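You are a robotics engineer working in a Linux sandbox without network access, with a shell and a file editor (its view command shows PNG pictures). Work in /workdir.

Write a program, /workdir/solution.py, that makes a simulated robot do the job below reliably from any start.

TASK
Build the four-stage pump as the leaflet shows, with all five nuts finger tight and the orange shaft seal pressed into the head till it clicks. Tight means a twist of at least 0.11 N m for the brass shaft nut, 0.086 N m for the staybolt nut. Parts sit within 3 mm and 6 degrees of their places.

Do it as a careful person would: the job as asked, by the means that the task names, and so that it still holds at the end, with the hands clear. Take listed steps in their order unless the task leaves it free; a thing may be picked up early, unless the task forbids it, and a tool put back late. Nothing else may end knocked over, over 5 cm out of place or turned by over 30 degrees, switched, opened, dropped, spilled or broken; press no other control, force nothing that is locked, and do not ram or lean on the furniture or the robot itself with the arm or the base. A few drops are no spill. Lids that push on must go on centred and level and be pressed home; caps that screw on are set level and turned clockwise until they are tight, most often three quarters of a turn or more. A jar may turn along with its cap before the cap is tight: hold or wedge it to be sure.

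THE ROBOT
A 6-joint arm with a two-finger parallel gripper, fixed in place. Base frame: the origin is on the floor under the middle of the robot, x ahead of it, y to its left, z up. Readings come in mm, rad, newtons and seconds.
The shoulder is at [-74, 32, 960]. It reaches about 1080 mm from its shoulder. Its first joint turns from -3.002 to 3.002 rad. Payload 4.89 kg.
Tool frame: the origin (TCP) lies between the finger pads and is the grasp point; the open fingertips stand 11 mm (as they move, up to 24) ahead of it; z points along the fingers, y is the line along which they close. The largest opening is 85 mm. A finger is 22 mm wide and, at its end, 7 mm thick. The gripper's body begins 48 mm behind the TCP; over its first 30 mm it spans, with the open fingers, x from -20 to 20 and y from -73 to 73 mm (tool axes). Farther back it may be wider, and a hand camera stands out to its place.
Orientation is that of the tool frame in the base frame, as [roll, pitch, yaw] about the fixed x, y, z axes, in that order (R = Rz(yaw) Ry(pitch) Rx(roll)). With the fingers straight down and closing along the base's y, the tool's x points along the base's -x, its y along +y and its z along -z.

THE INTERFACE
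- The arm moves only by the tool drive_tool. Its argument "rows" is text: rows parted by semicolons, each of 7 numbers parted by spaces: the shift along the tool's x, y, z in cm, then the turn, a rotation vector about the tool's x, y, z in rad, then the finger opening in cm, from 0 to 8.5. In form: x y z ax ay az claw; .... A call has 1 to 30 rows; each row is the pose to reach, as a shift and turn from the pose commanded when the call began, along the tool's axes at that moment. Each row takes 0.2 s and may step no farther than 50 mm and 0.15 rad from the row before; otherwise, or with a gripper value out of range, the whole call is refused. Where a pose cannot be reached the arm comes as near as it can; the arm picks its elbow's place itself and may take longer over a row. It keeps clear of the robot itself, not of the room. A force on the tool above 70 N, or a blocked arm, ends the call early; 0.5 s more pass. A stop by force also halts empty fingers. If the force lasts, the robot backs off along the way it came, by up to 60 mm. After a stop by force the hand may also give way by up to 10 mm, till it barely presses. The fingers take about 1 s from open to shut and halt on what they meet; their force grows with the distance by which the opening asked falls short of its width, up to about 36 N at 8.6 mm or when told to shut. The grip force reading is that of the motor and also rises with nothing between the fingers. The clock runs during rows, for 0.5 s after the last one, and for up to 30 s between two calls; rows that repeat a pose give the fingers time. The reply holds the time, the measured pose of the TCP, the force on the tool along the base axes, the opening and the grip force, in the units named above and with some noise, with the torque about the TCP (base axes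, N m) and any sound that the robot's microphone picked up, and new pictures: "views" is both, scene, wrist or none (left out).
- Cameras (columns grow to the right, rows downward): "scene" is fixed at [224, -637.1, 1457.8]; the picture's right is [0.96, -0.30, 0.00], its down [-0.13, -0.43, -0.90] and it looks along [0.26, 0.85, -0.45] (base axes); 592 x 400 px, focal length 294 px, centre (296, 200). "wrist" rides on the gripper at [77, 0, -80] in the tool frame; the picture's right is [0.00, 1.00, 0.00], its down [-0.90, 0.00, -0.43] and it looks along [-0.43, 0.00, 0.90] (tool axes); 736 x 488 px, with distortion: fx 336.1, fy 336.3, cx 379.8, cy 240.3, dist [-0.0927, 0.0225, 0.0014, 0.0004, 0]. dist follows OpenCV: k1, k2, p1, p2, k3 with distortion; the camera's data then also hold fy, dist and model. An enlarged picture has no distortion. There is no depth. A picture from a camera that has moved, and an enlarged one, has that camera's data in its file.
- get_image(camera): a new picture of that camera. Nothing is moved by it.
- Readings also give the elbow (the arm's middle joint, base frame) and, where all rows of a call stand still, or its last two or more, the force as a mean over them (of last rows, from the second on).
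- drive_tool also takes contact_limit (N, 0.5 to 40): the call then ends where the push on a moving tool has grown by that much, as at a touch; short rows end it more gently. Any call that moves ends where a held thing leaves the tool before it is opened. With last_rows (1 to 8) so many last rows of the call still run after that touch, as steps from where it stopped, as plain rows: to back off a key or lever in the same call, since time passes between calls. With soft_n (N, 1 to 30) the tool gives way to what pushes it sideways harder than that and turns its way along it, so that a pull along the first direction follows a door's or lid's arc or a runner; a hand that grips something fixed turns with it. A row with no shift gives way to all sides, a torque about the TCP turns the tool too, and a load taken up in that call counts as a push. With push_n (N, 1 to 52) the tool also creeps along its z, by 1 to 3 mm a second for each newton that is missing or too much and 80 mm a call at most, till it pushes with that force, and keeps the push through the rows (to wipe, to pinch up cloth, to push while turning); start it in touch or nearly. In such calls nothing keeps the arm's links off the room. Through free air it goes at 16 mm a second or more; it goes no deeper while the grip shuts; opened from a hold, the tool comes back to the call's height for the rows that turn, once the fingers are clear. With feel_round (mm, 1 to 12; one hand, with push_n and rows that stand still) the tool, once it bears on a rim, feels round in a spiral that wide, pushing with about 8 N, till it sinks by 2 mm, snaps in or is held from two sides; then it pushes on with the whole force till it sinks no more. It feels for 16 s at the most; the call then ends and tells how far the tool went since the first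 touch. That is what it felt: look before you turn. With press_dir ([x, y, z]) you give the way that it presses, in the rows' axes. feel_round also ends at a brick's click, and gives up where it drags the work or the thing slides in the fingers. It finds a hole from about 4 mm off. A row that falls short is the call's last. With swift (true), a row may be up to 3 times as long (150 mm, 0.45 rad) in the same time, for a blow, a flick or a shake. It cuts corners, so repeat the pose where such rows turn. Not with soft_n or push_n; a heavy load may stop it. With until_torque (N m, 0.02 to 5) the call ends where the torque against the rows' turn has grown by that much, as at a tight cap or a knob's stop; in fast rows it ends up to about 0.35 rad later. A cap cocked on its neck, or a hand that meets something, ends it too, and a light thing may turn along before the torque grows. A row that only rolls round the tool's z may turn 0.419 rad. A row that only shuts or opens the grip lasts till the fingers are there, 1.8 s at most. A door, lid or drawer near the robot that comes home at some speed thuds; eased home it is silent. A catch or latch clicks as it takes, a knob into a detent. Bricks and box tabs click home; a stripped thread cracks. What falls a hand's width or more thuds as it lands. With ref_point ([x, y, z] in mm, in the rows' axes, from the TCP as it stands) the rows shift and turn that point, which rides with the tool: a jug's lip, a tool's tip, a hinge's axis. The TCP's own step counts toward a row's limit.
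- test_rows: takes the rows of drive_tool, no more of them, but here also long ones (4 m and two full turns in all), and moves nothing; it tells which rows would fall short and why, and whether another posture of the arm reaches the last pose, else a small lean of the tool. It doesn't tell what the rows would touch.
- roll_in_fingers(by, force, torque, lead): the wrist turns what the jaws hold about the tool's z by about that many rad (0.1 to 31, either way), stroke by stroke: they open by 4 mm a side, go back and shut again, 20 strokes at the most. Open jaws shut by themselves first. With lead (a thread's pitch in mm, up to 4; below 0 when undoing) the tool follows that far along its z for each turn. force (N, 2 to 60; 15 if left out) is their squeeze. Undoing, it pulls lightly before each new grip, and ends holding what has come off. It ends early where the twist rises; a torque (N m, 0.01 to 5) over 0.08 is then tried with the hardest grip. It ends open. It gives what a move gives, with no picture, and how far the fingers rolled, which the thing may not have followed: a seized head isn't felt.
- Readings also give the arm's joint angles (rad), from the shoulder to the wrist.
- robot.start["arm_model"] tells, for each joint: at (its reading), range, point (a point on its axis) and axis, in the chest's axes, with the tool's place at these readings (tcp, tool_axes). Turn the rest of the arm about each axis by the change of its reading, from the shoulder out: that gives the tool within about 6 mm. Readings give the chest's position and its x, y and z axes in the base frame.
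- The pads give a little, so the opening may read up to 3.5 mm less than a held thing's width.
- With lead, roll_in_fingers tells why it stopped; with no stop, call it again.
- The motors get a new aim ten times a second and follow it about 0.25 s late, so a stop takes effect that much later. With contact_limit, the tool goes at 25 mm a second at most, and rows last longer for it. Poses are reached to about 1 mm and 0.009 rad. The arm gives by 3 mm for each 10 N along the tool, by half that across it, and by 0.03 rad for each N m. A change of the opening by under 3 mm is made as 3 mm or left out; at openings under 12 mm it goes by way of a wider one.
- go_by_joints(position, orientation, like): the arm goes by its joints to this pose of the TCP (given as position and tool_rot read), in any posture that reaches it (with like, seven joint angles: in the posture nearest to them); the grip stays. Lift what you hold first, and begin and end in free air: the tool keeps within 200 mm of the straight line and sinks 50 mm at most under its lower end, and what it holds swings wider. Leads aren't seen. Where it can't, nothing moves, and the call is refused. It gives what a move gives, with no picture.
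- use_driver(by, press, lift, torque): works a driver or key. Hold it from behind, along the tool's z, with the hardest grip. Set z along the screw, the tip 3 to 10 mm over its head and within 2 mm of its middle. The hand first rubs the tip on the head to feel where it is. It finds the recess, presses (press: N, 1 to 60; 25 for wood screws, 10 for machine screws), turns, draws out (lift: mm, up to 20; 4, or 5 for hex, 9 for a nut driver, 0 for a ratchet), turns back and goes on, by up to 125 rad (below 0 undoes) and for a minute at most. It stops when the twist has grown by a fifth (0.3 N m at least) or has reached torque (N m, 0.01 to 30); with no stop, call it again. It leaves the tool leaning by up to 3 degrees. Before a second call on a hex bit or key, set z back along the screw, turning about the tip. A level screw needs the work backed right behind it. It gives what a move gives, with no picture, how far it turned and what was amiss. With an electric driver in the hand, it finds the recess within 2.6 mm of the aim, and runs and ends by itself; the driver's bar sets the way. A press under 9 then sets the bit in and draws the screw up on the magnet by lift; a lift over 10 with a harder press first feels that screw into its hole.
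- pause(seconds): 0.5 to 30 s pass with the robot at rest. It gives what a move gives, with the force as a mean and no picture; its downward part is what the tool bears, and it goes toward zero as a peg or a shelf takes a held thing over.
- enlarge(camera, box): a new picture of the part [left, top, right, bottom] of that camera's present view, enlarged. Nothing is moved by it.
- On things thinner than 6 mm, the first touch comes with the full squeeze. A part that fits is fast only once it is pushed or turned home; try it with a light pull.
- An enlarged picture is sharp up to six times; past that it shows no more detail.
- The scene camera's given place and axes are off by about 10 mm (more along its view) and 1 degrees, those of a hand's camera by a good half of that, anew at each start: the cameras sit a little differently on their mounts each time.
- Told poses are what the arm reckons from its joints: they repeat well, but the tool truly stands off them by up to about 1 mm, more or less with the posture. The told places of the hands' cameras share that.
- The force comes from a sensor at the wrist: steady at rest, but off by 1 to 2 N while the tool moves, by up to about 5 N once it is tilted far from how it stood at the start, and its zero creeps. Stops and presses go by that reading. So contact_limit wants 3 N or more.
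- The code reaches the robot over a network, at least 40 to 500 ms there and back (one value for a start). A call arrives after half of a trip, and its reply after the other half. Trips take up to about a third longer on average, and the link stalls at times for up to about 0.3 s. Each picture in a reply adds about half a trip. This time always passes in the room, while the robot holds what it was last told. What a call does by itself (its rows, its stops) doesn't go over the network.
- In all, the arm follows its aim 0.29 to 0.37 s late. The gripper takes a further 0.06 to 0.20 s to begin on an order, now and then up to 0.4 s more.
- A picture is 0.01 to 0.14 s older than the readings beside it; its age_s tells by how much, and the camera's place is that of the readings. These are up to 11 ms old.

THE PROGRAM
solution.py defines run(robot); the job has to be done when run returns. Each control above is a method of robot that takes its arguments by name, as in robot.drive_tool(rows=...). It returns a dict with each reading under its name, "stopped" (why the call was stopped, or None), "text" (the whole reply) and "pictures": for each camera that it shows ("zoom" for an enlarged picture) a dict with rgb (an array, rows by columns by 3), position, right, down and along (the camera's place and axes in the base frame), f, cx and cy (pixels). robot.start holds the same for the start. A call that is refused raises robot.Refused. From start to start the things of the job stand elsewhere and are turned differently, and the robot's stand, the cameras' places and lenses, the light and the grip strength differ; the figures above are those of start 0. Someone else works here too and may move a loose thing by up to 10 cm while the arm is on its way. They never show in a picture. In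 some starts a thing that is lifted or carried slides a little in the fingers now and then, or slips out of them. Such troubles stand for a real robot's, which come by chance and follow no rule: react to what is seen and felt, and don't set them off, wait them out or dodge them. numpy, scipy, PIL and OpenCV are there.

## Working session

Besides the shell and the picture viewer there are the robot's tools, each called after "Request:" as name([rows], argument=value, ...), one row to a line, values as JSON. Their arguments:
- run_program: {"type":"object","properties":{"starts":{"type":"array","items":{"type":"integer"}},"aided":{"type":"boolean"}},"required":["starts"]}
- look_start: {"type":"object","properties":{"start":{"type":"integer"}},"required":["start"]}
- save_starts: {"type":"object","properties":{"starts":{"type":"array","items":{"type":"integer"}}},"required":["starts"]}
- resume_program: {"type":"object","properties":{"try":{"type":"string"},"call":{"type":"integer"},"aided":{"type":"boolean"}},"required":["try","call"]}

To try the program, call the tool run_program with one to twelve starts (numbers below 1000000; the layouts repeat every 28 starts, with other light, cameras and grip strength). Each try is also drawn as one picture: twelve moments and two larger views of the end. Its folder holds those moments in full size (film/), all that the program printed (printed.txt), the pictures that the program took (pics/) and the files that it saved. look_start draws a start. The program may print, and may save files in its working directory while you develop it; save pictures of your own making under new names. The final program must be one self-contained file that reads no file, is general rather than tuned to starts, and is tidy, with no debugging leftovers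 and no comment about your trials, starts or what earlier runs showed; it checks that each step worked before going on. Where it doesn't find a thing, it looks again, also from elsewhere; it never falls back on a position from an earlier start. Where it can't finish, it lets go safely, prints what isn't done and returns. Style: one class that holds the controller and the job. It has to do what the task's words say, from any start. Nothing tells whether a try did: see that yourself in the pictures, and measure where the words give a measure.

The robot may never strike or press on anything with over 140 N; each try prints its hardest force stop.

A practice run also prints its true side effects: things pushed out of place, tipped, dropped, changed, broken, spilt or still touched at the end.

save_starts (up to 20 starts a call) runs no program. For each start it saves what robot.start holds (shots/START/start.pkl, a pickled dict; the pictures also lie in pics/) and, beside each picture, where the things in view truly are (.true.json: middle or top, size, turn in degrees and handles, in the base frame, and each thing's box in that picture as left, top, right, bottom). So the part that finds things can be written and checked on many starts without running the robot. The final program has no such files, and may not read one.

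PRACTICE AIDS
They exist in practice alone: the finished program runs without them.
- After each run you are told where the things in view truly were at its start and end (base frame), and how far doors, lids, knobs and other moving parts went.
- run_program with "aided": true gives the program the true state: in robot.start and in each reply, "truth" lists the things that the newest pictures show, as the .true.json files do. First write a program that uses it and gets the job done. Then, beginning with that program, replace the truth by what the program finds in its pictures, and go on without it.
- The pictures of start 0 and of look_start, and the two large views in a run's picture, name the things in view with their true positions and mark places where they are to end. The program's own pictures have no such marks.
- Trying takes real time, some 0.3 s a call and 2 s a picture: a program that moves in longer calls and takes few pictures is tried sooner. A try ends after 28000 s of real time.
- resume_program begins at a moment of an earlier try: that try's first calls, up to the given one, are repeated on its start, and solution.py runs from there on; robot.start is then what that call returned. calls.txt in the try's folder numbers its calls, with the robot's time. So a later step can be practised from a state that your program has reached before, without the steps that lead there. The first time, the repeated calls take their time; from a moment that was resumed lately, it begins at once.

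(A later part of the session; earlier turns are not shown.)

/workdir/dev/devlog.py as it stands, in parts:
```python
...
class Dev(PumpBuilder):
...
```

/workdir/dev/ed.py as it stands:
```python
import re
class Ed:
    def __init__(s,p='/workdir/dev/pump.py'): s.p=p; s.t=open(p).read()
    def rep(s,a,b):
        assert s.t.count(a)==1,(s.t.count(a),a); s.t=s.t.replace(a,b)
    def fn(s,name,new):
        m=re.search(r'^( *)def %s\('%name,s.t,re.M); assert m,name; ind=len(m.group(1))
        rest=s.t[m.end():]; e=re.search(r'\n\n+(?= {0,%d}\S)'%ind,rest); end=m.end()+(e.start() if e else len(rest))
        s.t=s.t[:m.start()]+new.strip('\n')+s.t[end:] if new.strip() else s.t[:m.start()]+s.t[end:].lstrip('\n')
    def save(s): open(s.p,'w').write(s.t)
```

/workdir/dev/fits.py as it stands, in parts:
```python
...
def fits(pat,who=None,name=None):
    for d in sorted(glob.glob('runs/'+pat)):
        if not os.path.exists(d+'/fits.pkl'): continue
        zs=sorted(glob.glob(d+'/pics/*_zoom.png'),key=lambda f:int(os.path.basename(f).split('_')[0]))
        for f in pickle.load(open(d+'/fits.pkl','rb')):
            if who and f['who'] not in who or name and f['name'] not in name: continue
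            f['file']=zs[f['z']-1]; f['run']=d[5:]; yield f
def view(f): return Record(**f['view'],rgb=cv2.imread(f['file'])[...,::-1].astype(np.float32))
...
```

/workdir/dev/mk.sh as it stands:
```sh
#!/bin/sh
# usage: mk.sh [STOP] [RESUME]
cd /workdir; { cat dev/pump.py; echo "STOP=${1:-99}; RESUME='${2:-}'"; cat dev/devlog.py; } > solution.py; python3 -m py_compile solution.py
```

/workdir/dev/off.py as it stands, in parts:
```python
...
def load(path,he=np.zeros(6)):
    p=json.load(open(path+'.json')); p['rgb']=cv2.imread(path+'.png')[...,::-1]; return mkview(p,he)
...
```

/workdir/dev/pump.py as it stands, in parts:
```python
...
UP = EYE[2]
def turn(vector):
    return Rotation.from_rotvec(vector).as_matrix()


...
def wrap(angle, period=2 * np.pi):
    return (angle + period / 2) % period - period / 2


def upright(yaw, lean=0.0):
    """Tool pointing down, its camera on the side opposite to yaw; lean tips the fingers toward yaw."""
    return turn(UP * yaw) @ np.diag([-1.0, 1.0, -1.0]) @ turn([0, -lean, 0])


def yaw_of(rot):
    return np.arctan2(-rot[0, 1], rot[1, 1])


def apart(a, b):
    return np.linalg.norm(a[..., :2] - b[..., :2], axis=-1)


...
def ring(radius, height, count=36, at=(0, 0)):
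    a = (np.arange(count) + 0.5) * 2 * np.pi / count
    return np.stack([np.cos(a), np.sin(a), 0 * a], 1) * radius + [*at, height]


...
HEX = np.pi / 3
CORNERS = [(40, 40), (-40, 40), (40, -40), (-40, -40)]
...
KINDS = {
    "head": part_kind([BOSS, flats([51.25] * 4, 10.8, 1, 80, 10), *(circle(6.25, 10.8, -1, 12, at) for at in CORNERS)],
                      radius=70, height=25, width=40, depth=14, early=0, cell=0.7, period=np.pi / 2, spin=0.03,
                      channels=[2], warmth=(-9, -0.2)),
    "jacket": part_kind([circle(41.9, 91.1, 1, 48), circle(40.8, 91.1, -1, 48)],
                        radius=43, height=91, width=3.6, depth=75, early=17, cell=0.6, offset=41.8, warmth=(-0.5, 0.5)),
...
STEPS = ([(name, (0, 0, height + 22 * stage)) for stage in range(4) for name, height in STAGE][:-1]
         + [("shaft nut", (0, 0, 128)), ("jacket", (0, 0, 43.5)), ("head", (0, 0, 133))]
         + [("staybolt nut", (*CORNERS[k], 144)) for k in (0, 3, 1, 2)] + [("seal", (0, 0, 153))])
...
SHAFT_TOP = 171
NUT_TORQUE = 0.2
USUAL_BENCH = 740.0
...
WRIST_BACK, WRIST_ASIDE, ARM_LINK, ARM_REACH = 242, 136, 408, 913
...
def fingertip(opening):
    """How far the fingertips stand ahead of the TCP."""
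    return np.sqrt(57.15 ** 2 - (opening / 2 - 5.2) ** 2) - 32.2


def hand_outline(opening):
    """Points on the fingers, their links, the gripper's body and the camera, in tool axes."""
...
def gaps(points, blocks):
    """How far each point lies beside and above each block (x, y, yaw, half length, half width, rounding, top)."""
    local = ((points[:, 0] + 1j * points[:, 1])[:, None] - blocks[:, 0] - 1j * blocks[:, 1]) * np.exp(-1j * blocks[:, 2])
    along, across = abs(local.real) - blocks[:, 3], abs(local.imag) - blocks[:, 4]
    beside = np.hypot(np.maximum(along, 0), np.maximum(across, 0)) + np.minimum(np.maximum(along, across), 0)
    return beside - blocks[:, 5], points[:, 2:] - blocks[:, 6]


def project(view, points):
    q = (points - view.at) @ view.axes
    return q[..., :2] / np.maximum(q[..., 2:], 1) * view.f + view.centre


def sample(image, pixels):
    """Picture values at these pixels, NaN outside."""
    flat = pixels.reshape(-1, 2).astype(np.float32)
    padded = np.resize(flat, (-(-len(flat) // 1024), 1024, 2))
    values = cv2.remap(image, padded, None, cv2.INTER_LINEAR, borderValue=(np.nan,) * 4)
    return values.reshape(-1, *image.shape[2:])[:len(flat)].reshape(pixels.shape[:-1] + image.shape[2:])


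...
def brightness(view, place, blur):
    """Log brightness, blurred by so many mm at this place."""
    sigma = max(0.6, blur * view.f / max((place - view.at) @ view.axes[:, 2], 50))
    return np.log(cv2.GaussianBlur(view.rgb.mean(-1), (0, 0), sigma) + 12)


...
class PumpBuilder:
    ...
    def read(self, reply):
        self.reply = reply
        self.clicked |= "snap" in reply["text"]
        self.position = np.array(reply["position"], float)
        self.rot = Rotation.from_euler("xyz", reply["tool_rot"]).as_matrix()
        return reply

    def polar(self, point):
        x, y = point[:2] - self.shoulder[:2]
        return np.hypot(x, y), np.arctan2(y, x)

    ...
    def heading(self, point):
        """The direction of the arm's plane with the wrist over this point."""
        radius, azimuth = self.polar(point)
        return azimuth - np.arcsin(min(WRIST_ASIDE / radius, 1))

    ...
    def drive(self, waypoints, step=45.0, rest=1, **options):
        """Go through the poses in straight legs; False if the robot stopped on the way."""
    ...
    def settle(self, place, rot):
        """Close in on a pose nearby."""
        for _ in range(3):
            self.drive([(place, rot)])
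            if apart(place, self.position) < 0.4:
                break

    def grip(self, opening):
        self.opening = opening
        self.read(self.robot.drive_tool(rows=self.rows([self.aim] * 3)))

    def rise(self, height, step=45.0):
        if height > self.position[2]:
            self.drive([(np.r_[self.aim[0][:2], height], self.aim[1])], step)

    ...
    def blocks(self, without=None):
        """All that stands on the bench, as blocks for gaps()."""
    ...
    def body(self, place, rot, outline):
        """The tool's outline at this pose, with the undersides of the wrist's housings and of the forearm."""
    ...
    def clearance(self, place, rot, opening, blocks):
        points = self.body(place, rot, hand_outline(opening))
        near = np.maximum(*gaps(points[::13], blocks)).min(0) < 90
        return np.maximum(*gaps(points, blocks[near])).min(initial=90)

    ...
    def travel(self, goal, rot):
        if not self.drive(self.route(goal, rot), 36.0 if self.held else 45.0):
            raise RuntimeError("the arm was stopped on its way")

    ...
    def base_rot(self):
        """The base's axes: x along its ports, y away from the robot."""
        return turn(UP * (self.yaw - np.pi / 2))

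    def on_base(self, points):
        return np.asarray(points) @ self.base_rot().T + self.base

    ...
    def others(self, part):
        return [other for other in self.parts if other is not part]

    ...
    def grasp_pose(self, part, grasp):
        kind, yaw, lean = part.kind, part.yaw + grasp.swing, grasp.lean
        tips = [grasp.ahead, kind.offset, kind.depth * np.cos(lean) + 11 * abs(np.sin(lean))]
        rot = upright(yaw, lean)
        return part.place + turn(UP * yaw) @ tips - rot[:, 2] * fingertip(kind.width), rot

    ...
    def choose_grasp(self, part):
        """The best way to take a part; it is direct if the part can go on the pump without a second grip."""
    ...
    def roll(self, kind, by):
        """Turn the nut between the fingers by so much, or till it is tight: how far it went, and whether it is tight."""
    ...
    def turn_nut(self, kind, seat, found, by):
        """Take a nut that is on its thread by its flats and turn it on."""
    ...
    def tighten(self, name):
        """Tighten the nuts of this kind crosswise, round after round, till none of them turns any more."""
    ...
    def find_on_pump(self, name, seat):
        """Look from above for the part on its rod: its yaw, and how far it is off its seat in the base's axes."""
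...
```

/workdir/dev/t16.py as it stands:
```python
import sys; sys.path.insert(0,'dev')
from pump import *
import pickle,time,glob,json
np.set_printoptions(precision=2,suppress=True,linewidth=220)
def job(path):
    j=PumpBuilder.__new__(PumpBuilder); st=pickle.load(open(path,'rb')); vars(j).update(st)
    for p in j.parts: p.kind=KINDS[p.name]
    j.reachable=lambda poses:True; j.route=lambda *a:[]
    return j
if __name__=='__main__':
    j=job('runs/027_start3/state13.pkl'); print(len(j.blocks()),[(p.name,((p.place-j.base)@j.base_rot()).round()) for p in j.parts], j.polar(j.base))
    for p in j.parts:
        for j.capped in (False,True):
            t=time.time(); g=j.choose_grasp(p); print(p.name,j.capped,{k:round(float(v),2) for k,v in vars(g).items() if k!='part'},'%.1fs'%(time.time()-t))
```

```bash
cd /workdir && cat > solution.py <<'E'
import numpy as np
def run(robot):
    r=robot.get_image(camera='scene'); print(r['text'])
    p=r['pictures']['scene']; q=(np.array([370,560,900.])-p['position'])@np.array([p['right'],p['down'],p['along']]).T
    u=q[:2]/q[2]*p['f']+[p['cx'],p['cy']]
    robot.enlarge(camera='scene',box=[int(u[0]-60),int(u[1]-40),int(u[0]+60),int(u[1]+40)])
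    print(robot.pause(seconds=0.5)['text'])
E
```

```text
(no output)
```

Request:
resume_program(try="030_start34", call=211)

```text
start 34: the program ran to its end; ended at 431 s after 3 calls; force stops 0; side effects: ms chamber1 is still touched; picture: runs/031_start34/film.png
truly, at the start (base frame, mm): stage chamber middle [76.0, 770.0, 753.0], turned -117.0 degrees; stage impeller middle [668.0, 236.0, 746.0], turned 157.0 degrees; spacer sleeve middle [184.0, 780.0, 745.0], turned 65.0 degrees; stage chamber middle [396.0, 942.0, 753.0], turned -3.0 degrees; stage impeller middle [343.0, 447.0, 746.0], turned 103.0 degrees; spacer sleeve middle [526.0, 648.0, 745.0], turned 121.0 degrees; stage chamber middle [329.0, 827.0, 753.0], turned -49.0 degrees; stage impeller middle [783.0, 371.0, 746.0], turned 22.0 degrees; spacer sleeve middle [410.0, 748.0, 745.0], turned 145.0 degrees; stage chamber middle [253.0, 652.0, 753.0], turned -108.0 degrees; stage impeller middle [537.0, 360.0, 746.0], turned 8.0 degrees; outer jacket middle [99.0, 911.0, 786.0], turned 43.0 degrees; pump head middle [840.0, 253.0, 752.0], turned -62.0 degrees; brass shaft nut middle [295.0, 560.0, 745.0], turned -173.0 degrees; staybolt nut middle [609.0, 300.0, 745.0], turned 48.0 degrees; staybolt nut middle [651.0, 459.0, 745.0], turned 28.0 degrees
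truly, at the end (base frame, mm): stage chamber middle [435.0, 576.0, 818.0], turned -151.0 degrees; stage chamber middle [329.0, 767.0, 753.0], turned 8.0 degrees; stage impeller middle [435.0, 576.0, 840.0], turned 135.0 degrees; stage chamber middle [435.0, 576.0, 840.0], turned -65.0 degrees; stage impeller middle [783.0, 371.0, 746.0], turned 22.0 degrees; spacer sleeve middle [435.0, 576.0, 851.0], turned 130.0 degrees; stage chamber middle [435.0, 576.0, 796.0], turned -110.0 degrees; outer jacket middle [99.0, 911.0, 786.0], turned 43.0 degrees; pump head middle [840.0, 253.0, 752.0], turned -62.0 degrees; brass shaft nut middle [295.0, 560.0, 745.0], turned -173.0 degrees; orange shaft seal middle [473.0, 701.0, 745.0], turned -47.0 degrees; staybolt nut middle [558.0, 758.0, 745.0], turned 162.0 degrees; staybolt nut middle [585.0, 673.0, 745.0], turned -51.0 degrees; leaflet middle [781.0, 760.0, 873.0], turned -47.0 degrees
taken
time: 431.2
position: [329.0, 766.4, 764.3]
tool_rot: [-3.137, 0.449, -1.901]
wrist_force: [0.1, 0.2, -1.3]
mean force: [0.51, -0.24, -0.34]
torque: [0.01, 0.07, 0.01]
gripper_width: 75.9
gripper_force: 36.2
joint angles: [1.044, 0.902, 0.0, 1.478, 2.824, 1.491, -0.178]
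elbow: [222.1, 292.0, 1223.0]
the forearm leant on something, up to 6 N
chest position: [0.1, -0.2, 960.0]
chest axes: [[1.0, 0.0, 0.0], [0.0, 1.0, 0.0001], [0.0, -0.0001, 1.0]]
```

```bash
cd /workdir && ls runs/031_start34/pics; cat > dev/t19.py <<'E'
import sys; sys.path.insert(0,'dev')
from t16 import *
st=pickle.load(open('shots/6/start.pkl','rb')); m=st['arm_model']
q=np.array([1.044, 0.902, 0.0, 1.478, 2.824, 1.491, -0.178]); P=np.array(m['point']+[m['tcp']]); A=np.array(m['axis'])
for i in range(7):
    R=turn(A[i]*(q[i]-m['at'][i])); P[i+1:]=(P[i+1:]-P[i])@R.T+P[i]; A[i+1:]=A[i+1:]@R.T
print(P+[0,0,960],A)
E
python3 dev/t19.py; cp runs/031_start34/pics/*zoom.png out/z.png
```

```text
251_scene.json
251_scene.png
252_zoom.json
252_zoom.png
[[  60.      0.    960.  ]
 [ -59.29   69.42  960.  ]
 [ -59.29   69.42  960.  ]
 [ 221.58  291.78 1223.61]
 [ 357.53  525.67  939.88]
 [ 247.79  589.48  939.87]
 [ 307.86  708.59  892.77]
 [ 328.64  766.82  764.93]] [[ 0.    0.    1.  ]
 [-0.86  0.5   0.  ]
 [ 0.    0.    0.  ]
 [-0.86  0.5   0.  ]
 [ 0.86 -0.5  -0.  ]
 [-0.45 -0.78 -0.43]
 [ 0.15  0.41 -0.9 ]]
```

View /workdir/out/z.png

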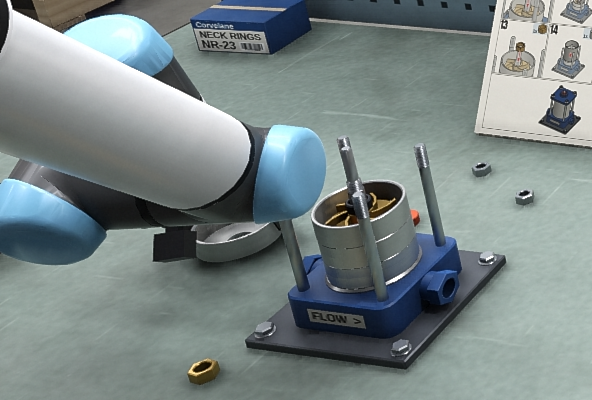

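```bash
cd /workdir && grep -n "PICK\|SET DOWN" runs/022_start6/log.txt | awk '$2>=215 && $2<=226' | cut -c1-170; cat > dev/t20.py <<'E'
import sys; sys.path.insert(0,'dev')
from t16 import *
from fits import fits
def joints(j,place,rot):
    wrist = place - WRIST_BACK * rot[:, 2]
    right = turn(UP * j.heading(wrist)) @ [0, -1, 0]
    inward = np.cross(rot[:, 2], right) / np.linalg.norm(np.cross(rot[:, 2], right))
    corner = wrist + 100 * inward
    return wrist,corner,corner + 127 * right,right
R=[]
for d in sorted(glob.glob('runs/0[23][027]_*')):
    if not glob.glob(d+'/state00.pkl'): continue
    j=job(d+'/state00.pkl'); tops=j.on_base([(*c,154) for c in CORNERS]+[(0,0,171)])
    for f in fits(d[5:],['sight']):
        p,rot=f['tool']; p=p-(112-KINDS[f['name']].depth)*UP
        w,c,fa,right=joints(j,p,rot)
        D=[np.linalg.norm(tops-x,axis=1).min() for x in (w,c,fa)]
        R.append((min(D),d[5:],f['n'],f['name'],np.round(D)))
for r in sorted(R,key=lambda r:r[0])[:10]: print(r)
j=job('runs/022_start6/state00.pkl'); tops=j.on_base([(*c,154) for c in CORNERS]+[(0,0,171)])
for lean in (0.3,0.45,0.6):
    p=np.array([328.2,798.1,798.4]); w,c,fa,right=joints(j,p,upright(j.polar(p)[1],lean)); print(lean,fa,np.linalg.norm(tops-fa,axis=1))
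E
python3 dev/t20.py
```

```text
223: 219  416.6 PICK chamber [395.89 943.57 740.51] r 1002 {'swing': 1.05, 'lean': 0.45, 'direct': 0.0, 'cost': 63.14, 'opening': 85.0}
229: 224  431.6 SET DOWN
(np.float64(79.34548683238614), '027_start15', 233, 'impeller', array([159.,  79., 105.]))
(np.float64(81.50888972563247), '027_start15', 206, 'chamber', array([219., 180.,  82.]))
(np.float64(94.1390770520126), '030_start34', 205, 'chamber', array([253., 197.,  94.]))
(np.float64(94.18776909188986), '027_start19', 185, 'chamber', array([206., 168.,  94.]))
(np.float64(94.21382958932755), '030_start30', 203, 'impeller', array([165., 152.,  94.]))
(np.float64(94.77905962638995), '027_start16', 113, 'chamber', array([140., 131.,  95.]))
(np.float64(94.8093036301976), '030_start47', 193, 'chamber', array([207., 169.,  95.]))
(np.float64(95.77862193934612), '022_start6', 221, 'chamber', array([254., 197.,  96.]))
(np.float64(96.40551009931035), '022_start0', 210, 'chamber', array([160., 100.,  96.]))
(np.float64(96.42361097809058), '030_start28', 205, 'chamber', array([160.,  99.,  96.]))
0.3 [ 370.82  585.37 1000.46] [160.29 132.5  139.59 106.52 109.57]
0.45 [361.48 557.5  973.42] [152.69 131.45 113.57  82.84  97.43]
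0.6 [353.93 533.55 942.4 ] [151.26 136.77  94.36  68.77  96.26]
```

```bash
cd /workdir && python3 - <<'E'
import sys; sys.path.insert(0,'dev')
from ed import Ed
e=Ed()
e.rep("np.vstack([ring(16, -54, 4), ring(35, -48, 7), ring(50, -28, 9)])","np.vstack([ring(70 * np.sin(a), -70 * np.cos(a), count) for a, count in ((0.2, 4), (0.6, 10), (1.05, 14))])")
e.rep("near = np.maximum(*gaps(points[::13], blocks)).min(0) < 90","near = np.maximum(*gaps(points[::17], blocks)).min(0) < 90")
e.save()
E
cat > dev/t21.py <<'E'
import sys; sys.path.insert(0,'dev')
from t16 import *
seen=set()
for d in sorted(glob.glob('runs/0[23][027]_*'))[::-1]:
    s=int(d.split('start')[1])%28
    if s in seen or not glob.glob(d+'/state00.pkl'): continue
    seen.add(s); j=job(d+'/state00.pkl'); out=[]
    for name,_ in STEPS:
        P=[p for p in j.parts if p.name==name]
        if not P: out.append('no '+name); continue
        G=[]
        for p in sorted(P,key=lambda part: abs(apart(part.place, j.shoulder) - 600)):
            if not any(g.cost<12 for g in G): G.append(j.choose_grasp(p))
        g=min(G,key=lambda g:g.cost); c=j.clearance(*j.grasp_pose(g.part,g),g.opening,j.blocks(g.part))
        if g.cost>75 or c<5: out.append('%s c%.0f cl%.1f l%.2f'%(name,g.cost,c,g.lean))
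        j.parts=j.others(g.part); j.capped|=name=='head'
    print(s,out,flush=True)
E
timeout 570 python3 dev/t21.py
```

```text
27 []
26 []
25 []
24 []
23 []
19 []
18 []
9 []
6 []
3 []
2 []
0 []
22 ['staybolt nut c262 cl-4.0 l0.00']
20 []
17 []
16 []
15 ['impeller c78 cl2.7 l0.30']
14 []
13 []
12 []
11 []
8 []
7 []
5 []
4 []
21 ['sleeve c87 cl2.7 l0.15', 'sleeve c128 cl1.4 l0.00']
10 []
1 []
```

```bash
cd /workdir && cat > dev/t22.py <<'E'
import sys; sys.path.insert(0,'dev')
from t16 import *
for d,who in (('027_start22','staybolt nut'),('022_start21','sleeve'),('027_start15','impeller')):
    j=job('runs/'+d+'/state00.pkl'); print(d,j.base,j.polar(j.base))
    for name,_ in STEPS:
        P=[p for p in j.parts if p.name==name]
        G=[]
        for p in sorted(P,key=lambda part: abs(apart(part.place, j.shoulder) - 600)):
            if not any(g.cost<12 for g in G): G.append(j.choose_grasp(p))
        g=min(G,key=lambda g:g.cost); B=j.blocks(g.part); pts=j.body(*j.grasp_pose(g.part,g),hand_outline(g.opening)); C=np.maximum(*gaps(pts,B)); i,k=np.unravel_index(C.argmin(),C.shape)
        if C.min()<5: print('  ',name,(g.part.place-j.base)@j.base_rot(),'r',j.polar(g.part.place)[0].round(),{k:round(float(v),2) for k,v in vars(g).items() if k!='part'},C.min().round(1),i,len(hand_outline(50)),(pts[i]-j.base)@j.base_rot(),k,(np.r_[B[k,:2],B[k,6]]-j.base)@j.base_rot(),B[k,3:6])
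        j.parts=j.others(g.part); j.capped|=name=='head'
E
python3 dev/t22.py; grep -h "PICK sleeve" runs/022_start21/log.txt; grep -h "PICK stay" runs/027_start22/log.txt
```

```text
027_start22 [435.18 506.15 740.19] (np.float64(629.9582530003162), np.float64(0.9328316029618587))
   staybolt nut [170.13 248.51   0.  ] r 875.0 {'swing': 1.05, 'lean': 0.0, 'ahead': 0.0, 'direct': 1.0, 'cost': 262.44, 'opening': 32.9} -4.0 4 351 [184.8  255.95   3.03] 216 [188. 252.  10.] [8. 8. 0.]
022_start21 [ 514.81 -100.46  740.16] (np.float64(465.86988382288206), np.float64(-0.21733783111124305))
   sleeve [-294.44  299.81    0.  ] r 779.0 {'swing': 5.41, 'lean': 0.15, 'ahead': -6.0, 'direct': 0.0, 'cost': 86.96, 'opening': 36.8} 2.7 2 351 [-302.65  316.93    6.56] 241 [-292.  316.   35.] [8. 8. 0.]
   sleeve [-121.43  241.04    0.  ] r 696.0 {'swing': 0.17, 'lean': 0.0, 'ahead': 0.0, 'direct': 1.0, 'cost': 128.33, 'opening': 36.8} 1.4 2 351 [-141.45  248.72    3.31] 200 [-132.  252.   15.] [8. 8. 0.]
027_start15 [468.49 611.63 738.72] (np.float64(735.549072267855), np.float64(0.9818453647218618))
   impeller [-24.27 232.39   0.  ] r 968.0 {'swing': 0.0, 'lean': 0.3, 'ahead': 3.0, 'direct': 0.0, 'cost': 78.09, 'opening': 72.7} 2.7 2 351 [-61.46 241.76  11.6 ] 199 [-52. 252.  10.] [8. 8. 0.]
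 123  197.3 PICK sleeve [337.7  -90.68 740.16] r 292 {'swing': 5.41, 'lean': 0.0, 'direct': 1.0, 'cost': 0.22, 'opening': 36.8}
 170  282.7 PICK sleeve [755.62  21.44 740.16] r 696 {'swing': 0.17, 'lean': 0.0, 'direct': 1.0, 'cost': 28.33, 'opening': 36.8}
 221  381.0 PICK sleeve [814.06 194.56 740.16] r 779 {'swing': 0.0, 'lean': 0.0, 'direct': 1.0, 'cost': 136.23, 'opening': 36.8}
 348  780.0 PICK staybolt nut [720.88 221.25 740.19] r 697 {'swing': 0.0, 'lean': 0.0, 'direct': 1.0, 'cost': 0.51, 'opening': 32.9}
 370  941.6 PICK staybolt nut [712.22 301.3  740.19] r 718 {'swing': 0.0, 'lean': 0.0, 'direct': 1.0, 'cost': 0.9, 'opening': 32.9}
 389 1099.7 PICK staybolt nut [550.87 605.55 740.19] r 779 {'swing': 0.0, 'lean': 0.0, 'direct': 1.0, 'cost': 1.21, 'opening': 32.9}
 408 1254.3 PICK staybolt nut [731.05 562.37 740.19] r 875 {'swing': 0.0, 'lean': 0.0, 'direct': 1.0, 'cost': 136.99, 'opening': 32.9}
 423 1286.7 PICK staybolt nut [633.45 532.8  740.19] r 783 {'swing': 0.0, 'lean': 0.0, 'direct': 1.0, 'cost': 0.49, 'opening': 32.9}
```

```bash
cd /workdir && python3 - <<'E'
import sys; sys.path.insert(0,'dev')
from ed import Ed
e=Ed()
e.rep('''        return np.array(blocks + self.scenery)
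''','''        return np.array(blocks + [block for block in self.scenery
                                  if not without or apart(np.array(block), without.place) > without.kind.radius + 12])
''')
e.save()
E
python3 dev/t22.py; sh dev/mk.sh 99 /workdir/runs/030_start51/state12.pkl; cat >> solution.py <<'E'

def _check(s,name,seat,signs):
    kind=KINDS[name]; found=s.find_on_pump(name,seat)
    rot = upright(s.yaw + wrap(found.yaw - s.yaw, HEX)); place = seat + (found.offset[2] + kind.depth + 1 + fingertip(kind.width)) * UP
    s.opening = kind.width + 12; s.travel(place + 25 * UP, rot); s.settle(place + 12 * UP, rot); s.drive([(place, rot)], contact_limit=5); s.grip(0)
    def tr():
        r=s.robot.get_image(camera='wrist'); T=r['truth']; T=T.get('things',[]) if isinstance(T,dict) else T
        return [t['yaw'] for t in T if apart(np.array(t['centre']),seat)<8 and name in t['name']]
    out=[(s.reply['torque'][2],tr())]
    for k,sign in enumerate(signs):
        s.read(s.robot.drive_tool(rows=';'.join(['0 0 0 0 0 %f 0'%(sign*0.012)]*3))); out.append((s.reply['torque'][2],tr()) if k%4==3 else s.reply['torque'][2])
    print(name,out); s.aim=s.position,s.rot; s.grip(kind.width+12); s.rise(s.base[2]+230)
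_inst=Dev.install
def _install(s,name,seat):
    if name=='jacket' and not s.on_pump and not s.held: _check(s,'shaft nut',s.on_base((0,0,128)),[-1]*16); s.tighten('shaft nut')
    if name=='seal':
        for k,c in enumerate(CORNERS): _check(s,'staybolt nut',s.on_base((*c,144)),[-1]*12 if k>1 else [1]*12)
        raise LookupError('checked')
    _inst(s,name,seat)
Dev.install=_install
E
grep "STEP 12" runs/030_start51/log.txt
```

```text
027_start22 [435.18 506.15 740.19] (np.float64(629.9582530003162), np.float64(0.9328316029618587))
022_start21 [ 514.81 -100.46  740.16] (np.float64(465.86988382288206), np.float64(-0.21733783111124305))
027_start15 [468.49 611.63 738.72] (np.float64(735.549072267855), np.float64(0.9818453647218618))
 291  751.4 STEP 12 jacket
```

Request:
resume_program(try="030_start51", call=291, aided=true)

```text
start 51: the program ran to its end; ended at 1941 s after 317 calls; force stops 0; side effects: none; picture: runs/032_start51/film.png
truly, at the start (base frame, mm): stage chamber middle [683.0, -4.0, 753.0], turned 62.0 degrees; stage impeller middle [395.0, -362.0, 746.0], turned -23.0 degrees; spacer sleeve middle [365.0, -18.0, 745.0], turned 138.0 degrees; stage chamber middle [434.0, 309.0, 753.0], turned 42.0 degrees; stage impeller middle [482.0, -621.0, 746.0], turned -93.0 degrees; spacer sleeve middle [668.0, -160.0, 745.0], turned 162.0 degrees; stage chamber middle [505.0, 155.0, 753.0], turned -134.0 degrees; stage impeller middle [488.0, -291.0, 746.0], turned -99.0 degrees; spacer sleeve middle [787.0, 171.0, 745.0], turned 79.0 degrees; stage chamber middle [623.0, 164.0, 753.0], turned 167.0 degrees; stage impeller middle [730.0, -449.0, 746.0], turned -161.0 degrees; outer jacket middle [715.0, 356.0, 786.0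], turned 151.0 degrees; pump head middle [622.0, -258.0, 752.0], turned 23.0 degrees; brass shaft nut middle [688.0, 78.0, 745.0], turned -172.0 degrees; orange shaft seal middle [641.0, -108.0, 745.0], turned 53.0 degrees; staybolt nut middle [389.0, -236.0, 745.0], turned 169.0 degrees
truly, at the end (base frame, mm): outer jacket middle [515.0, -100.0, 829.0], turned 131.0 degrees; pump head middle [516.0, -100.0, 884.0], turned 90.0 degrees; orange shaft seal middle [641.0, -108.0, 745.0], turned 53.0 degrees; staybolt nut middle [475.0, -60.0, 889.0], turned 57.0 degrees; staybolt nut middle [555.0, -60.0, 889.0], turned 73.0 degrees; staybolt nut middle [475.0, -140.0, 889.0], turned 37.0 degrees; staybolt nut middle [555.0, -140.0, 889.0], turned -129.0 degrees; leaflet middle [900.0, -96.0, 873.0], turned -94.0 degrees
shaft nut [(0.01, [151.0]), -0.06, -0.07, -0.04, (-0.05, [153.0]), -0.04, -0.07, -0.05, (-0.07, [155.0]), -0.08, -0.04, -0.08, (-0.05, [158.0]), -0.05, -0.08, -0.11, (-0.11, [161.0])]
staybolt nut [(0.05, []), 0.26, 0.25, 0.32, (0.3, []), 0.33, 0.37, 0.38, (0.34, []), 0.4, 0.46, 0.36, (0.33, [])]
staybolt nut [(-0.05, [76.0]), 0.03, 0.05, 0.21, (0.23, [76.0]), 0.18, 0.31, 0.29, (0.24, [75.0]), 0.33, 0.37, 0.39, (0.42, [73.0])]
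staybolt nut [(0.03, [30.0]), -0.07, -0.18, -0.1, (-0.06, []), -0.11, -0.12, -0.06, (-0.08, []), -0.09, -0.09, -0.07, (-0.09, [37.0])]
staybolt nut [(0.01, [49.0]), -0.03, -0.06, -0.02, (-0.03, [52.0]), -0.06, -0.03, -0.06, (-0.04, [54.0]), -0.04, -0.03, -0.04, (-0.04, [57.0])]
Stopped: checked. Not done: seal.
[]
```

```bash
cd /workdir && sed -i "s/_check(s,'shaft nut',s.on_base((0,0,128)),\[-1\]\*16); s.tighten('shaft nut')/_check(s,'shaft nut',s.on_base((0,0,128)),[1]*16); raise LookupError('checked')/" solution.py && grep -c "\[1\]\*16" solution.py; grep "roll" runs/032_start51/log.txt | head -4 | cut -c1-330;  grep "roll" runs/030_start51/log.txt | head -6 | cut -c1-330
```

```text
1
  39  808.9     roll_ {'by': 15.0, 'lead': 1.75, 'torque': 0.2} [ 514.9 -100.5  895.2] F [-0.3, -0.3, 0.4] w 29.1 fingers rolled: 0.0 | strokes: 2 | stopped: the twist at the wrist rose to the torque asked for
  48  834.9     roll_ {'by': 15.0, 'lead': 1.75, 'torque': 0.2} [ 513.7 -100.2  895.3] F [0.0, -0.7, -0.1] w 29.1 fingers rolled: 0.017 | strokes: 2 | stopped: the twist at the wrist rose to the torque asked for
 100  951.2     roll_ {'by': 3.0, 'lead': 1.5, 'torque': 0.2} [ 554.3 -140.7  917.9] F [0.1, -0.2, -0.1] w 26.4 fingers rolled: 3.002 | strokes: 2
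 102  961.5     roll_ {'by': 27.997047515419293, 'lead': 1.5, 'torque': 0.2} [ 554.3 -140.4  914.9] F [-0.1, -0.8, -0.4] w 26.4 fingers rolled: 15.882 | strokes: 6
 266  542.0     roll_ {'by': 3.0, 'lead': 1.75, 'torque': 0.2} [ 514.  -100.1  905.2] F [0.3, -0.8, 0.1] w 29.1 fingers rolled: 3.002 | strokes: 2
 270  555.0     roll_ {'by': 31, 'lead': 1.75, 'torque': 0.2} [ 514.9 -100.9  900.7] F [0.3, -0.5, -0.4] w 29.1 fingers rolled: 15.882 | strokes: 6
 271  617.0     roll_ {'by': 16.303837720205685, 'lead': 1.75, 'torque': 0.2} [ 514.7 -100.8  897.2] F [0.3, -0.4, -0.4] w 29.1 fingers rolled: 15.708 | strokes: 6
 282  699.3     roll_ {'by': 15.0, 'lead': 1.75, 'torque': 0.2} [ 514.5 -100.7  895.8] F [-0.2, 0.0, -0.2] w 29.1 fingers rolled: 3.159 | strokes: 4 | stopped: the twist at the wrist rose to the torque asked for
 291  738.9     roll_ {'by': 15.0, 'lead': 1.75, 'torque': 0.2} [ 514.  -100.4  895.5] F [-0.1, -0.7, 0.1] w 29.1 fingers rolled: 0.0 | strokes: 2 | stopped: the twist at the wrist rose to the torque asked for
 339  848.6     roll_ {'by': 3.0, 'lead': 1.5, 'torque': 0.2} [ 554.5 -140.8  918.6] F [-0.2, -0.5, 0.4] w 26.4 fingers rolled: 3.002 | strokes: 2
```

Request:
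resume_program(try="030_start51", call=291, aided=true)

```text
start 51: the program ran to its end; ended at 799 s after 33 calls; force stops 0; side effects: none; picture: runs/033_start51/film.png
truly, at the start (base frame, mm): stage chamber middle [683.0, -4.0, 753.0], turned 62.0 degrees; stage impeller middle [395.0, -362.0, 746.0], turned -23.0 degrees; spacer sleeve middle [365.0, -18.0, 745.0], turned 138.0 degrees; stage chamber middle [434.0, 309.0, 753.0], turned 42.0 degrees; stage impeller middle [482.0, -621.0, 746.0], turned -93.0 degrees; spacer sleeve middle [668.0, -160.0, 745.0], turned 162.0 degrees; stage chamber middle [505.0, 155.0, 753.0], turned -134.0 degrees; stage impeller middle [488.0, -291.0, 746.0], turned -99.0 degrees; spacer sleeve middle [787.0, 171.0, 745.0], turned 79.0 degrees; stage chamber middle [623.0, 164.0, 753.0], turned 167.0 degrees; stage impeller middle [730.0, -449.0, 746.0], turned -161.0 degrees; outer jacket middle [715.0, 356.0, 786.0], turned 151.0 degrees; pump head middle [622.0, -258.0, 752.0], turned 23.0 degrees; brass shaft nut middle [688.0, 78.0, 745.0], turned -172.0 degrees; orange shaft seal middle [641.0, -108.0, 745.0], turned 53.0 degrees; staybolt nut middle [389.0, -236.0, 745.0], turned 169.0 degrees
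truly, at the end (base frame, mm): stage chamber middle [515.0, -100.0, 818.0], turned 72.0 degrees; stage chamber middle [515.0, -100.0, 840.0], turned 22.0 degrees; stage chamber middle [515.0, -100.0, 862.0], turned -135.0 degrees; stage chamber middle [515.0, -100.0, 796.0], turned 167.0 degrees; stage impeller middle [515.0, -100.0, 862.0], turned -96.0 degrees; outer jacket middle [715.0, 356.0, 786.0], turned 151.0 degrees; pump head middle [622.0, -258.0, 752.0], turned 23.0 degrees; brass shaft nut middle [515.0, -100.0, 873.0], turned 142.0 degrees; orange shaft seal middle [641.0, -108.0, 745.0], turned 53.0 degrees; staybolt nut middle [389.0, -236.0, 745.0], turned 169.0 degrees; staybolt nut middle [339.0, -123.0, 745.0], turned -175.0 degrees; staybolt nut middle [571.0, -520.0, 745.0], turned 63.0 degrees; leaflet middle [900.0, -96.0, 873.0], turned -94.0 degrees
shaft nut [(-0.01, [151.0]), 0.12, 0.15, 0.13, (0.18, [149.0]), 0.2, 0.21, 0.18, (0.21, [147.0]), 0.23, 0.2, 0.21, (0.22, [144.0]), 0.3, 0.25, 0.32, (0.4, [142.0])]
Stopped: checked. Not done: jacket, head, staybolt nut, staybolt nut, staybolt nut, staybolt nut, seal.
[]
```

```bash
cd /workdir && python3 - <<'E'
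t=open('solution.py').read()
a=t.index("    out=[(s.reply['torque'][2],tr())]"); b=t.index("    print(name,out)")
t=t[:a]+'''    out=[]
    for k,sign in enumerate(signs):
        s.read(s.robot.drive_tool(rows=';'.join(['0 0 0 0 0 %f 0'%(sign*0.035)]*3))); R=[s.reply]+[s.robot.pause(seconds=0.5) for _ in range(3)]
        print(sign,'%.1f'%np.degrees(yaw_of(s.rot)),tr() if k%2==0 else '','%.3f'%np.mean([r['torque'][2] for r in R]),[r['torque'][2] for r in R],R[-1]['wrist_force'],s.reply['gripper_width'],[l for l in s.reply['text'].split('\\n') if 'heard' in l] or '')
'''+t[b:]
t=t.replace("[1]*16","[0]+[-1]*16+[1]*28")
open('solution.py','w').write(t)
E
```

```text
(no output)
```

Request:
resume_program(try="030_start51", call=291, aided=true)

```text
start 51: the program ran to its end; ended at 1029 s after 213 calls; force stops 0; side effects: none; picture: runs/034_start51/film.png
truly, at the start (base frame, mm): stage chamber middle [683.0, -4.0, 753.0], turned 62.0 degrees; stage impeller middle [395.0, -362.0, 746.0], turned -23.0 degrees; spacer sleeve middle [365.0, -18.0, 745.0], turned 138.0 degrees; stage chamber middle [434.0, 309.0, 753.0], turned 42.0 degrees; stage impeller middle [482.0, -621.0, 746.0], turned -93.0 degrees; spacer sleeve middle [668.0, -160.0, 745.0], turned 162.0 degrees; stage chamber middle [505.0, 155.0, 753.0], turned -134.0 degrees; stage impeller middle [488.0, -291.0, 746.0], turned -99.0 degrees; spacer sleeve middle [787.0, 171.0, 745.0], turned 79.0 degrees; stage chamber middle [623.0, 164.0, 753.0], turned 167.0 degrees; stage impeller middle [730.0, -449.0, 746.0], turned -161.0 degrees; outer jacket middle [715.0, 356.0, 786.0], turned 151.0 degrees; pump head middle [622.0, -258.0, 752.0], turned 23.0 degrees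; brass shaft nut middle [688.0, 78.0, 745.0], turned -172.0 degrees; orange shaft seal middle [641.0, -108.0, 745.0], turned 53.0 degrees; staybolt nut middle [389.0, -236.0, 745.0], turned 169.0 degrees
truly, at the end (base frame, mm): stage chamber middle [515.0, -100.0, 818.0], turned 72.0 degrees; stage chamber middle [515.0, -100.0, 840.0], turned 22.0 degrees; stage chamber middle [515.0, -100.0, 862.0], turned -135.0 degrees; stage chamber middle [515.0, -100.0, 796.0], turned 167.0 degrees; stage impeller middle [515.0, -100.0, 862.0], turned -96.0 degrees; outer jacket middle [715.0, 356.0, 786.0], turned 151.0 degrees; pump head middle [622.0, -258.0, 752.0], turned 23.0 degrees; brass shaft nut middle [515.0, -100.0, 873.0], turned 140.0 degrees; orange shaft seal middle [641.0, -108.0, 745.0], turned 53.0 degrees; staybolt nut middle [389.0, -236.0, 745.0], turned 169.0 degrees; staybolt nut middle [734.0, -517.0, 745.0], turned -86.0 degrees; staybolt nut middle [339.0, -123.0, 745.0], turned -175.0 degrees; leaflet middle [900.0, -96.0, 873.0], turned -94.0 degrees
.6] 19.2 
-1 -9.4 [170.0] -0.025 [-0.04, -0.02, -0.02, -0.02] [0.4, -0.4, 0.1] 19.2 
-1 -7.4  -0.028 [-0.05, -0.04, -0.02, 0.0] [0.2, -1.2, -0.3] 19.2 
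-1 -5.4 [174.0] -0.043 [-0.06, -0.04, -0.04, -0.03] [-2.0, -2.6, 0.4] 19.2 
-1 -3.4  -0.030 [-0.04, -0.03, -0.02, -0.03] [-0.2, -1.3, -0.4] 19.2 
-1 -1.4 [178.0] -0.023 [-0.06, -0.02, -0.02, 0.01] [-2.6, -2.6, 0.1] 19.2 
-1 0.6  -0.010 [-0.02, -0.01, -0.01, 0.0] [0.1, -0.6, 0.2] 18.9 
-1 2.6 [-178.0] -0.023 [-0.02, -0.02, -0.03, -0.02] [-0.3, -0.7, 0.2] 18.9 
1 0.7  0.040 [0.05, 0.04, 0.04, 0.03] [0.1, -0.6, 0.2] 18.9 
1 -1.3 [178.0] 0.043 [0.04, 0.05, 0.04, 0.04] [0.2, -0.8, -0.1] 18.9 
1 -3.4  0.053 [0.06, 0.05, 0.05, 0.05] [0.3, -0.6, -0.3] 18.9 
1 -5.4 [174.0] 0.043 [0.06, 0.04, 0.03, 0.04] [0.4, -0.6, 0.0] 18.9 
1 -7.1  0.045 [0.06, 0.04, 0.05, 0.03] [0.5, -0.3, 0.6] 18.9 
1 -9.1 [171.0] 0.043 [0.06, 0.05, 0.03, 0.03] [0.7, -0.6, -0.2] 18.9 
1 -11.0  0.045 [0.06, 0.04, 0.04, 0.04] [-0.1, -0.8, 0.1] 18.9 
1 -13.2 [167.0] 0.042 [0.03, 0.05, 0.04, 0.05] [0.0, -0.1, 0.3] 18.9 
1 -15.2  0.035 [0.07, 0.01, 0.05, 0.01] [-0.3, -0.9, 0.0] 18.9 
1 -17.2 [163.0] 0.052 [0.04, 0.06, 0.08, 0.03] [-0.2, -0.4, 0.3] 18.9 
1 -19.1  0.060 [0.09, 0.04, 0.07, 0.04] [-0.6, 0.2, 0.6] 18.9 
1 -20.9 [159.0] 0.085 [0.1, 0.1, 0.06, 0.08] [-0.1, -1.1, 0.0] 19.2 
1 -23.1  0.085 [0.15, 0.09, 0.05, 0.05] [0.1, -0.7, 0.3] 19.2 
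1 -25.1 [156.0] 0.103 [0.12, 0.08, 0.07, 0.14] [0.8, 0.2, 0.4] 19.2 
1 -27.0  0.105 [0.11, 0.12, 0.09, 0.1] [-0.1, -0.5, -0.1] 19.2 
1 -29.0 [152.0] 0.165 [0.18, 0.17, 0.15, 0.16] [0.5, -0.8, 0.3] 19.2 
1 -31.2  0.203 [0.23, 0.21, 0.22, 0.15] [-0.3, -1.1, -0.1] 19.2 
1 -32.8 [149.0] 0.215 [0.24, 0.23, 0.21, 0.18] [-0.2, -0.7, 0.5] 19.2 
1 -35.0  0.245 [0.28, 0.26, 0.25, 0.19] [-0.7, -0.8, 1.2] 19.2 
1 -36.9 [145.0] 0.325 [0.39, 0.26, 0.33, 0.32] [1.3, -0.9, 0.5] 19.5 
1 -38.6  0.307 [0.38, 0.3, 0.27, 0.28] [0.2, -0.8, -0.2] 19.5 
1 -40.8 [143.0] 0.333 [0.43, 0.3, 0.31, 0.29] [0.3, -0.2, 0.2] 19.5 
1 -42.8  0.282 [0.33, 0.29, 0.27, 0.24] [-0.7, -0.3, 0.9] 20.1 
1 -44.9 [142.0] 0.300 [0.35, 0.29, 0.29, 0.27] [-0.3, -0.5, 0.4] 20.1 
1 -47.0  0.290 [0.37, 0.25, 0.3, 0.24] [-0.5, 0.2, 0.8] 20.4 
1 -48.7 [140.0] 0.283 [0.33, 0.29, 0.28, 0.23] [-0.5, -0.4, 0.7] 20.4 
1 -50.9  0.270 [0.29, 0.26, 0.28, 0.25] [-2.4, 1.7, -0.1] 20.7 
1 -53.1 [140.0] 0.273 [0.32, 0.28, 0.23, 0.26] [0.2, -1.5, 0.9] 20.7 
shaft nut []
Stopped: checked. Not done: jacket, head, staybolt nut, staybolt nut, staybolt nut, staybolt nut, seal.
[]
```

```bash
cd /workdir && sh dev/mk.sh 99 /workdir/runs/030_start51/state12.pkl; cat >> solution.py <<'E'

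def _install(s,name,seat):
    global NUT_TORQUE
    name='shaft nut'; seat=s.on_base((0,0,128)); kind=KINDS[name]
    def tr():
        r=s.robot.get_image(camera='wrist'); T=r['truth']; T=T.get('things',[]) if isinstance(T,dict) else T
        return [t['yaw'] for t in T if apart(np.array(t['centre']),seat)<8 and name in t['name']]
    for NUT_TORQUE in (0.2,0.26,0.3,0.2,0.26,0.3,0.4):
        found=s.find_on_pump(name,seat)
        rot = upright(s.yaw + wrap(found.yaw - s.yaw, HEX)); place = seat + (found.offset[2] + kind.depth + 1 + fingertip(kind.width)) * UP
        s.opening = kind.width + 12; s.travel(place + 25 * UP, rot); s.settle(place + 12 * UP, rot); s.drive([(place, rot)], contact_limit=5); s.grip(0)
        s.drive([(place,turn(UP*0.7)@rot)]); s.grip(kind.width+12); out=[NUT_TORQUE,tr()]
        for k in range(2):
            r=s.turn_nut(kind,seat,s.find_on_pump(name,seat),15); out+=[r,str(s.reply['stopped'])[:60],tr()]
        print(out)
    raise LookupError('checked')
Dev.install=_install
E
```

```text
(no output)
```

Request:
resume_program(try="030_start51", call=291, aided=true)

```text
start 51: the program ran to its end; ended at 1241 s after 195 calls; force stops 0; side effects: none; picture: runs/035_start51/film.png
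truly, at the start (base frame, mm): stage chamber middle [683.0, -4.0, 753.0], turned 62.0 degrees; stage impeller middle [395.0, -362.0, 746.0], turned -23.0 degrees; spacer sleeve middle [365.0, -18.0, 745.0], turned 138.0 degrees; stage chamber middle [434.0, 309.0, 753.0], turned 42.0 degrees; stage impeller middle [482.0, -621.0, 746.0], turned -93.0 degrees; spacer sleeve middle [668.0, -160.0, 745.0], turned 162.0 degrees; stage chamber middle [505.0, 155.0, 753.0], turned -134.0 degrees; stage impeller middle [488.0, -291.0, 746.0], turned -99.0 degrees; spacer sleeve middle [787.0, 171.0, 745.0], turned 79.0 degrees; stage chamber middle [623.0, 164.0, 753.0], turned 167.0 degrees; stage impeller middle [730.0, -449.0, 746.0], turned -161.0 degrees; outer jacket middle [715.0, 356.0, 786.0], turned 151.0 degrees; pump head middle [622.0, -258.0, 752.0], turned 23.0 degrees; brass shaft nut middle [688.0, 78.0, 745.0], turned -172.0 degrees; orange shaft seal middle [641.0, -108.0, 745.0], turned 53.0 degrees; staybolt nut middle [389.0, -236.0, 745.0], turned 169.0 degrees
truly, at the end (base frame, mm): stage chamber middle [515.0, -100.0, 818.0], turned 72.0 degrees; stage chamber middle [515.0, -100.0, 840.0], turned 22.0 degrees; stage chamber middle [515.0, -100.0, 862.0], turned -135.0 degrees; stage chamber middle [515.0, -100.0, 796.0], turned 167.0 degrees; stage impeller middle [515.0, -100.0, 862.0], turned -87.0 degrees; outer jacket middle [715.0, 356.0, 786.0], turned 151.0 degrees; pump head middle [622.0, -258.0, 752.0], turned 23.0 degrees; brass shaft nut middle [515.0, -100.0, 873.0], turned 143.0 degrees; orange shaft seal middle [641.0, -108.0, 745.0], turned 53.0 degrees; staybolt nut middle [339.0, -123.0, 745.0], turned -175.0 degrees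; leaflet middle [900.0, -96.0, 873.0], turned -94.0 degrees
[0.2, [-170.0], (0.314, True), 'the twist at the wrist rose to the torque asked for', [158.0], (0.017, True), 'the twist at the wrist rose to the torque asked for', [155.0]]
[0.26, [-167.0], (0.489, True), 'the twist at the wrist rose to the torque asked for', [152.0], (0.0, True), 'the twist at the wrist rose to the torque asked for', [146.0]]
[0.3, [-174.0], (0.314, True), 'the twist at the wrist rose to the torque asked for', [150.0], (0.0, True), 'the twist at the wrist rose to the torque asked for', [145.0]]
[0.2, [-174.0], (0.14, True), 'the twist at the wrist rose to the torque asked for', [159.0], (0.0, True), 'the twist at the wrist rose to the torque asked for', [155.0]]
[0.26, [-166.0], (0.489, True), 'the twist at the wrist rose to the torque asked for', [153.0], (0.0, True), 'the twist at the wrist rose to the torque asked for', [148.0]]
[0.3, [-172.0], (0.314, True), 'the twist at the wrist rose to the torque asked for', [151.0], (0.017, True), 'the twist at the wrist rose to the torque asked for', [145.0]]
[0.4, [-173.0], (0.489, True), 'the twist at the wrist rose to the torque asked for', [144.0], (0.0, True), 'the twist at the wrist rose to the torque asked for', [143.0]]
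Stopped: checked. Not done: jacket, head, staybolt nut, staybolt nut, staybolt nut, staybolt nut, seal.
[]
```

```bash
cd /workdir && python3 - <<'E'
import sys; sys.path.insert(0,'dev')
from fits import *
R={}
for f in fits('030_*',['find_on_pump'],['impeller']):
    R.setdefault(f['run'],[]).append(round(float(np.degrees(wrap(yaw_of(f['res'][1])-f['base'][1],HEX))),1))
for k,v in R.items(): print(k,v)
# top impeller under the brass nut: vane phase before / after tightening
def vanes(v,place,yaw):
    a=np.arange(360)*np.pi/180+yaw; r=np.arange(14,27,.5)
    P=np.stack([np.cos(a)[:,None]*r,np.sin(a)[:,None]*r,np.full((360,len(r)),9.)],-1)+place
    return np.nan_to_num(sample(brightness(v,place,0.2),project(v,P)))
for run in R:
    F=list(fits(run,['find_on_pump'],['impeller','shaft nut'])); I=[f for f in F if f['name']=='impeller'][-1]; N=[f for f in F if f['name']!='impeller']
    base,yaw=I['base']; place=base+116*UP; A=vanes(view(I),place,yaw); A=np.gradient(A,axis=0); out=[]
    for n in N:
        B=np.gradient(vanes(view(n),place,yaw),axis=0); c=[(np.roll(A,s,0)*B).sum() for s in range(-15,16)]; out.append(int(np.argmax(c))-15)
    print(run,R[run][-1],out)
E
```

```text
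030_start28 [-0.5, -1.6, -1.3, 0.5]
030_start30 [0.6, 0.5, -0.2, -0.1]
030_start31 [0.8, 0.7, 1.0, 0.8]
030_start34 [0.5, -1.3, -0.2, 1.9]
030_start37 [-1.0, -1.5, -0.1, 1.3]
030_start46 [0.5, -0.2, -0.1, -1.2]
030_start47 [-0.2, -0.3, -0.1, 1.7]
030_start51 [0.1, -1.1, -0.6, -1.0]
030_start52 [-0.2, 0.1, 1.0, 1.3]
030_start53 [-0.1, 0.3, -0.7, -0.0]
030_start54 [0.4, -1.0, -0.4, 0.9]
030_start55 [0.2, 0.1, -0.4, -0.5]
030_start28 0.5 [0, 0, 0]
030_start30 -0.1 [0, 0, 0]
030_start31 0.8 [0, 0, 0]
030_start34 1.9 [0, 0, 0]
030_start37 1.3 [0, 0, 0]
030_start46 -1.2 [0, 0, 0]
030_start47 1.7 [0, 0, 0]
030_start51 -1.0 [0, 0, 0]
030_start52 1.3 [0, 0, 0]
030_start53 -0.0 [0, 0, 0]
030_start54 0.9 [0, 0, 0]
030_start55 -0.5 [0, 0, 0]
```

```bash
cd /workdir && sed -i 's/^NUT_TORQUE = 0.2$/NUT_TORQUE = 0.32/' dev/pump.py && sh dev/mk.sh 99; cat > dev/chk.py <<'E'

def _yaws(s,seat):
    r=s.robot.get_image(camera='wrist'); T=r['truth']; T=T.get('things',[]) if isinstance(T,dict) else T
    return [(t['name'].split()[-1][:3],t['centre'][2],round(float(np.degrees(wrap(np.radians(t['yaw'])-s.yaw,HEX)))) if 'imp' in t['name'] else t['yaw']) for t in T if apart(np.array(t['centre']),seat)<8 and ('nut' in t['name'] or 'imp' in t['name'])]
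_roll=Dev.roll
def _r(s,kind,by):
    r=_roll(s,kind,by); print('roll %.2f'%r[0],r[1],_yaws(s,s.position)); return r
Dev.roll=_r
def _check(s,name,seat,n):
    kind=KINDS[name]; found=s.find_on_pump(name,seat)
    rot = upright(s.yaw + wrap(found.yaw - s.yaw, HEX)); place = seat + (found.offset[2] + kind.depth + 1 + fingertip(kind.width)) * UP
    s.opening = kind.width + 12; s.travel(place + 25 * UP, rot); s.settle(place + 12 * UP, rot); s.drive([(place, rot)], contact_limit=5); s.grip(0)
    out=[_yaws(s,seat)]
    for k in range(n):
        s.read(s.robot.drive_tool(rows=';'.join(['0 0 0 0 0 0.025 0']*3))); out.append(round(float(np.mean([s.reply['torque'][2]]+[s.robot.pause(seconds=0.5)['torque'][2] for _ in range(2)])),2))
    print('CHECK',name,out,_yaws(s,seat),'grip',s.reply['gripper_force']); s.aim=s.position,s.rot; s.grip(kind.width+12); s.rise(s.base[2]+230)
_inst=Dev.install
def _install(s,name,seat):
    if name=='jacket' and not s.on_pump and not s.held: _check(s,'shaft nut',s.on_base((0,0,128)),4); raise LookupError('checked')
    _inst(s,name,seat)
Dev.install=_install
E
cat dev/chk.py >> solution.py; python3 -m py_compile solution.py
```

```text
(no output)
```

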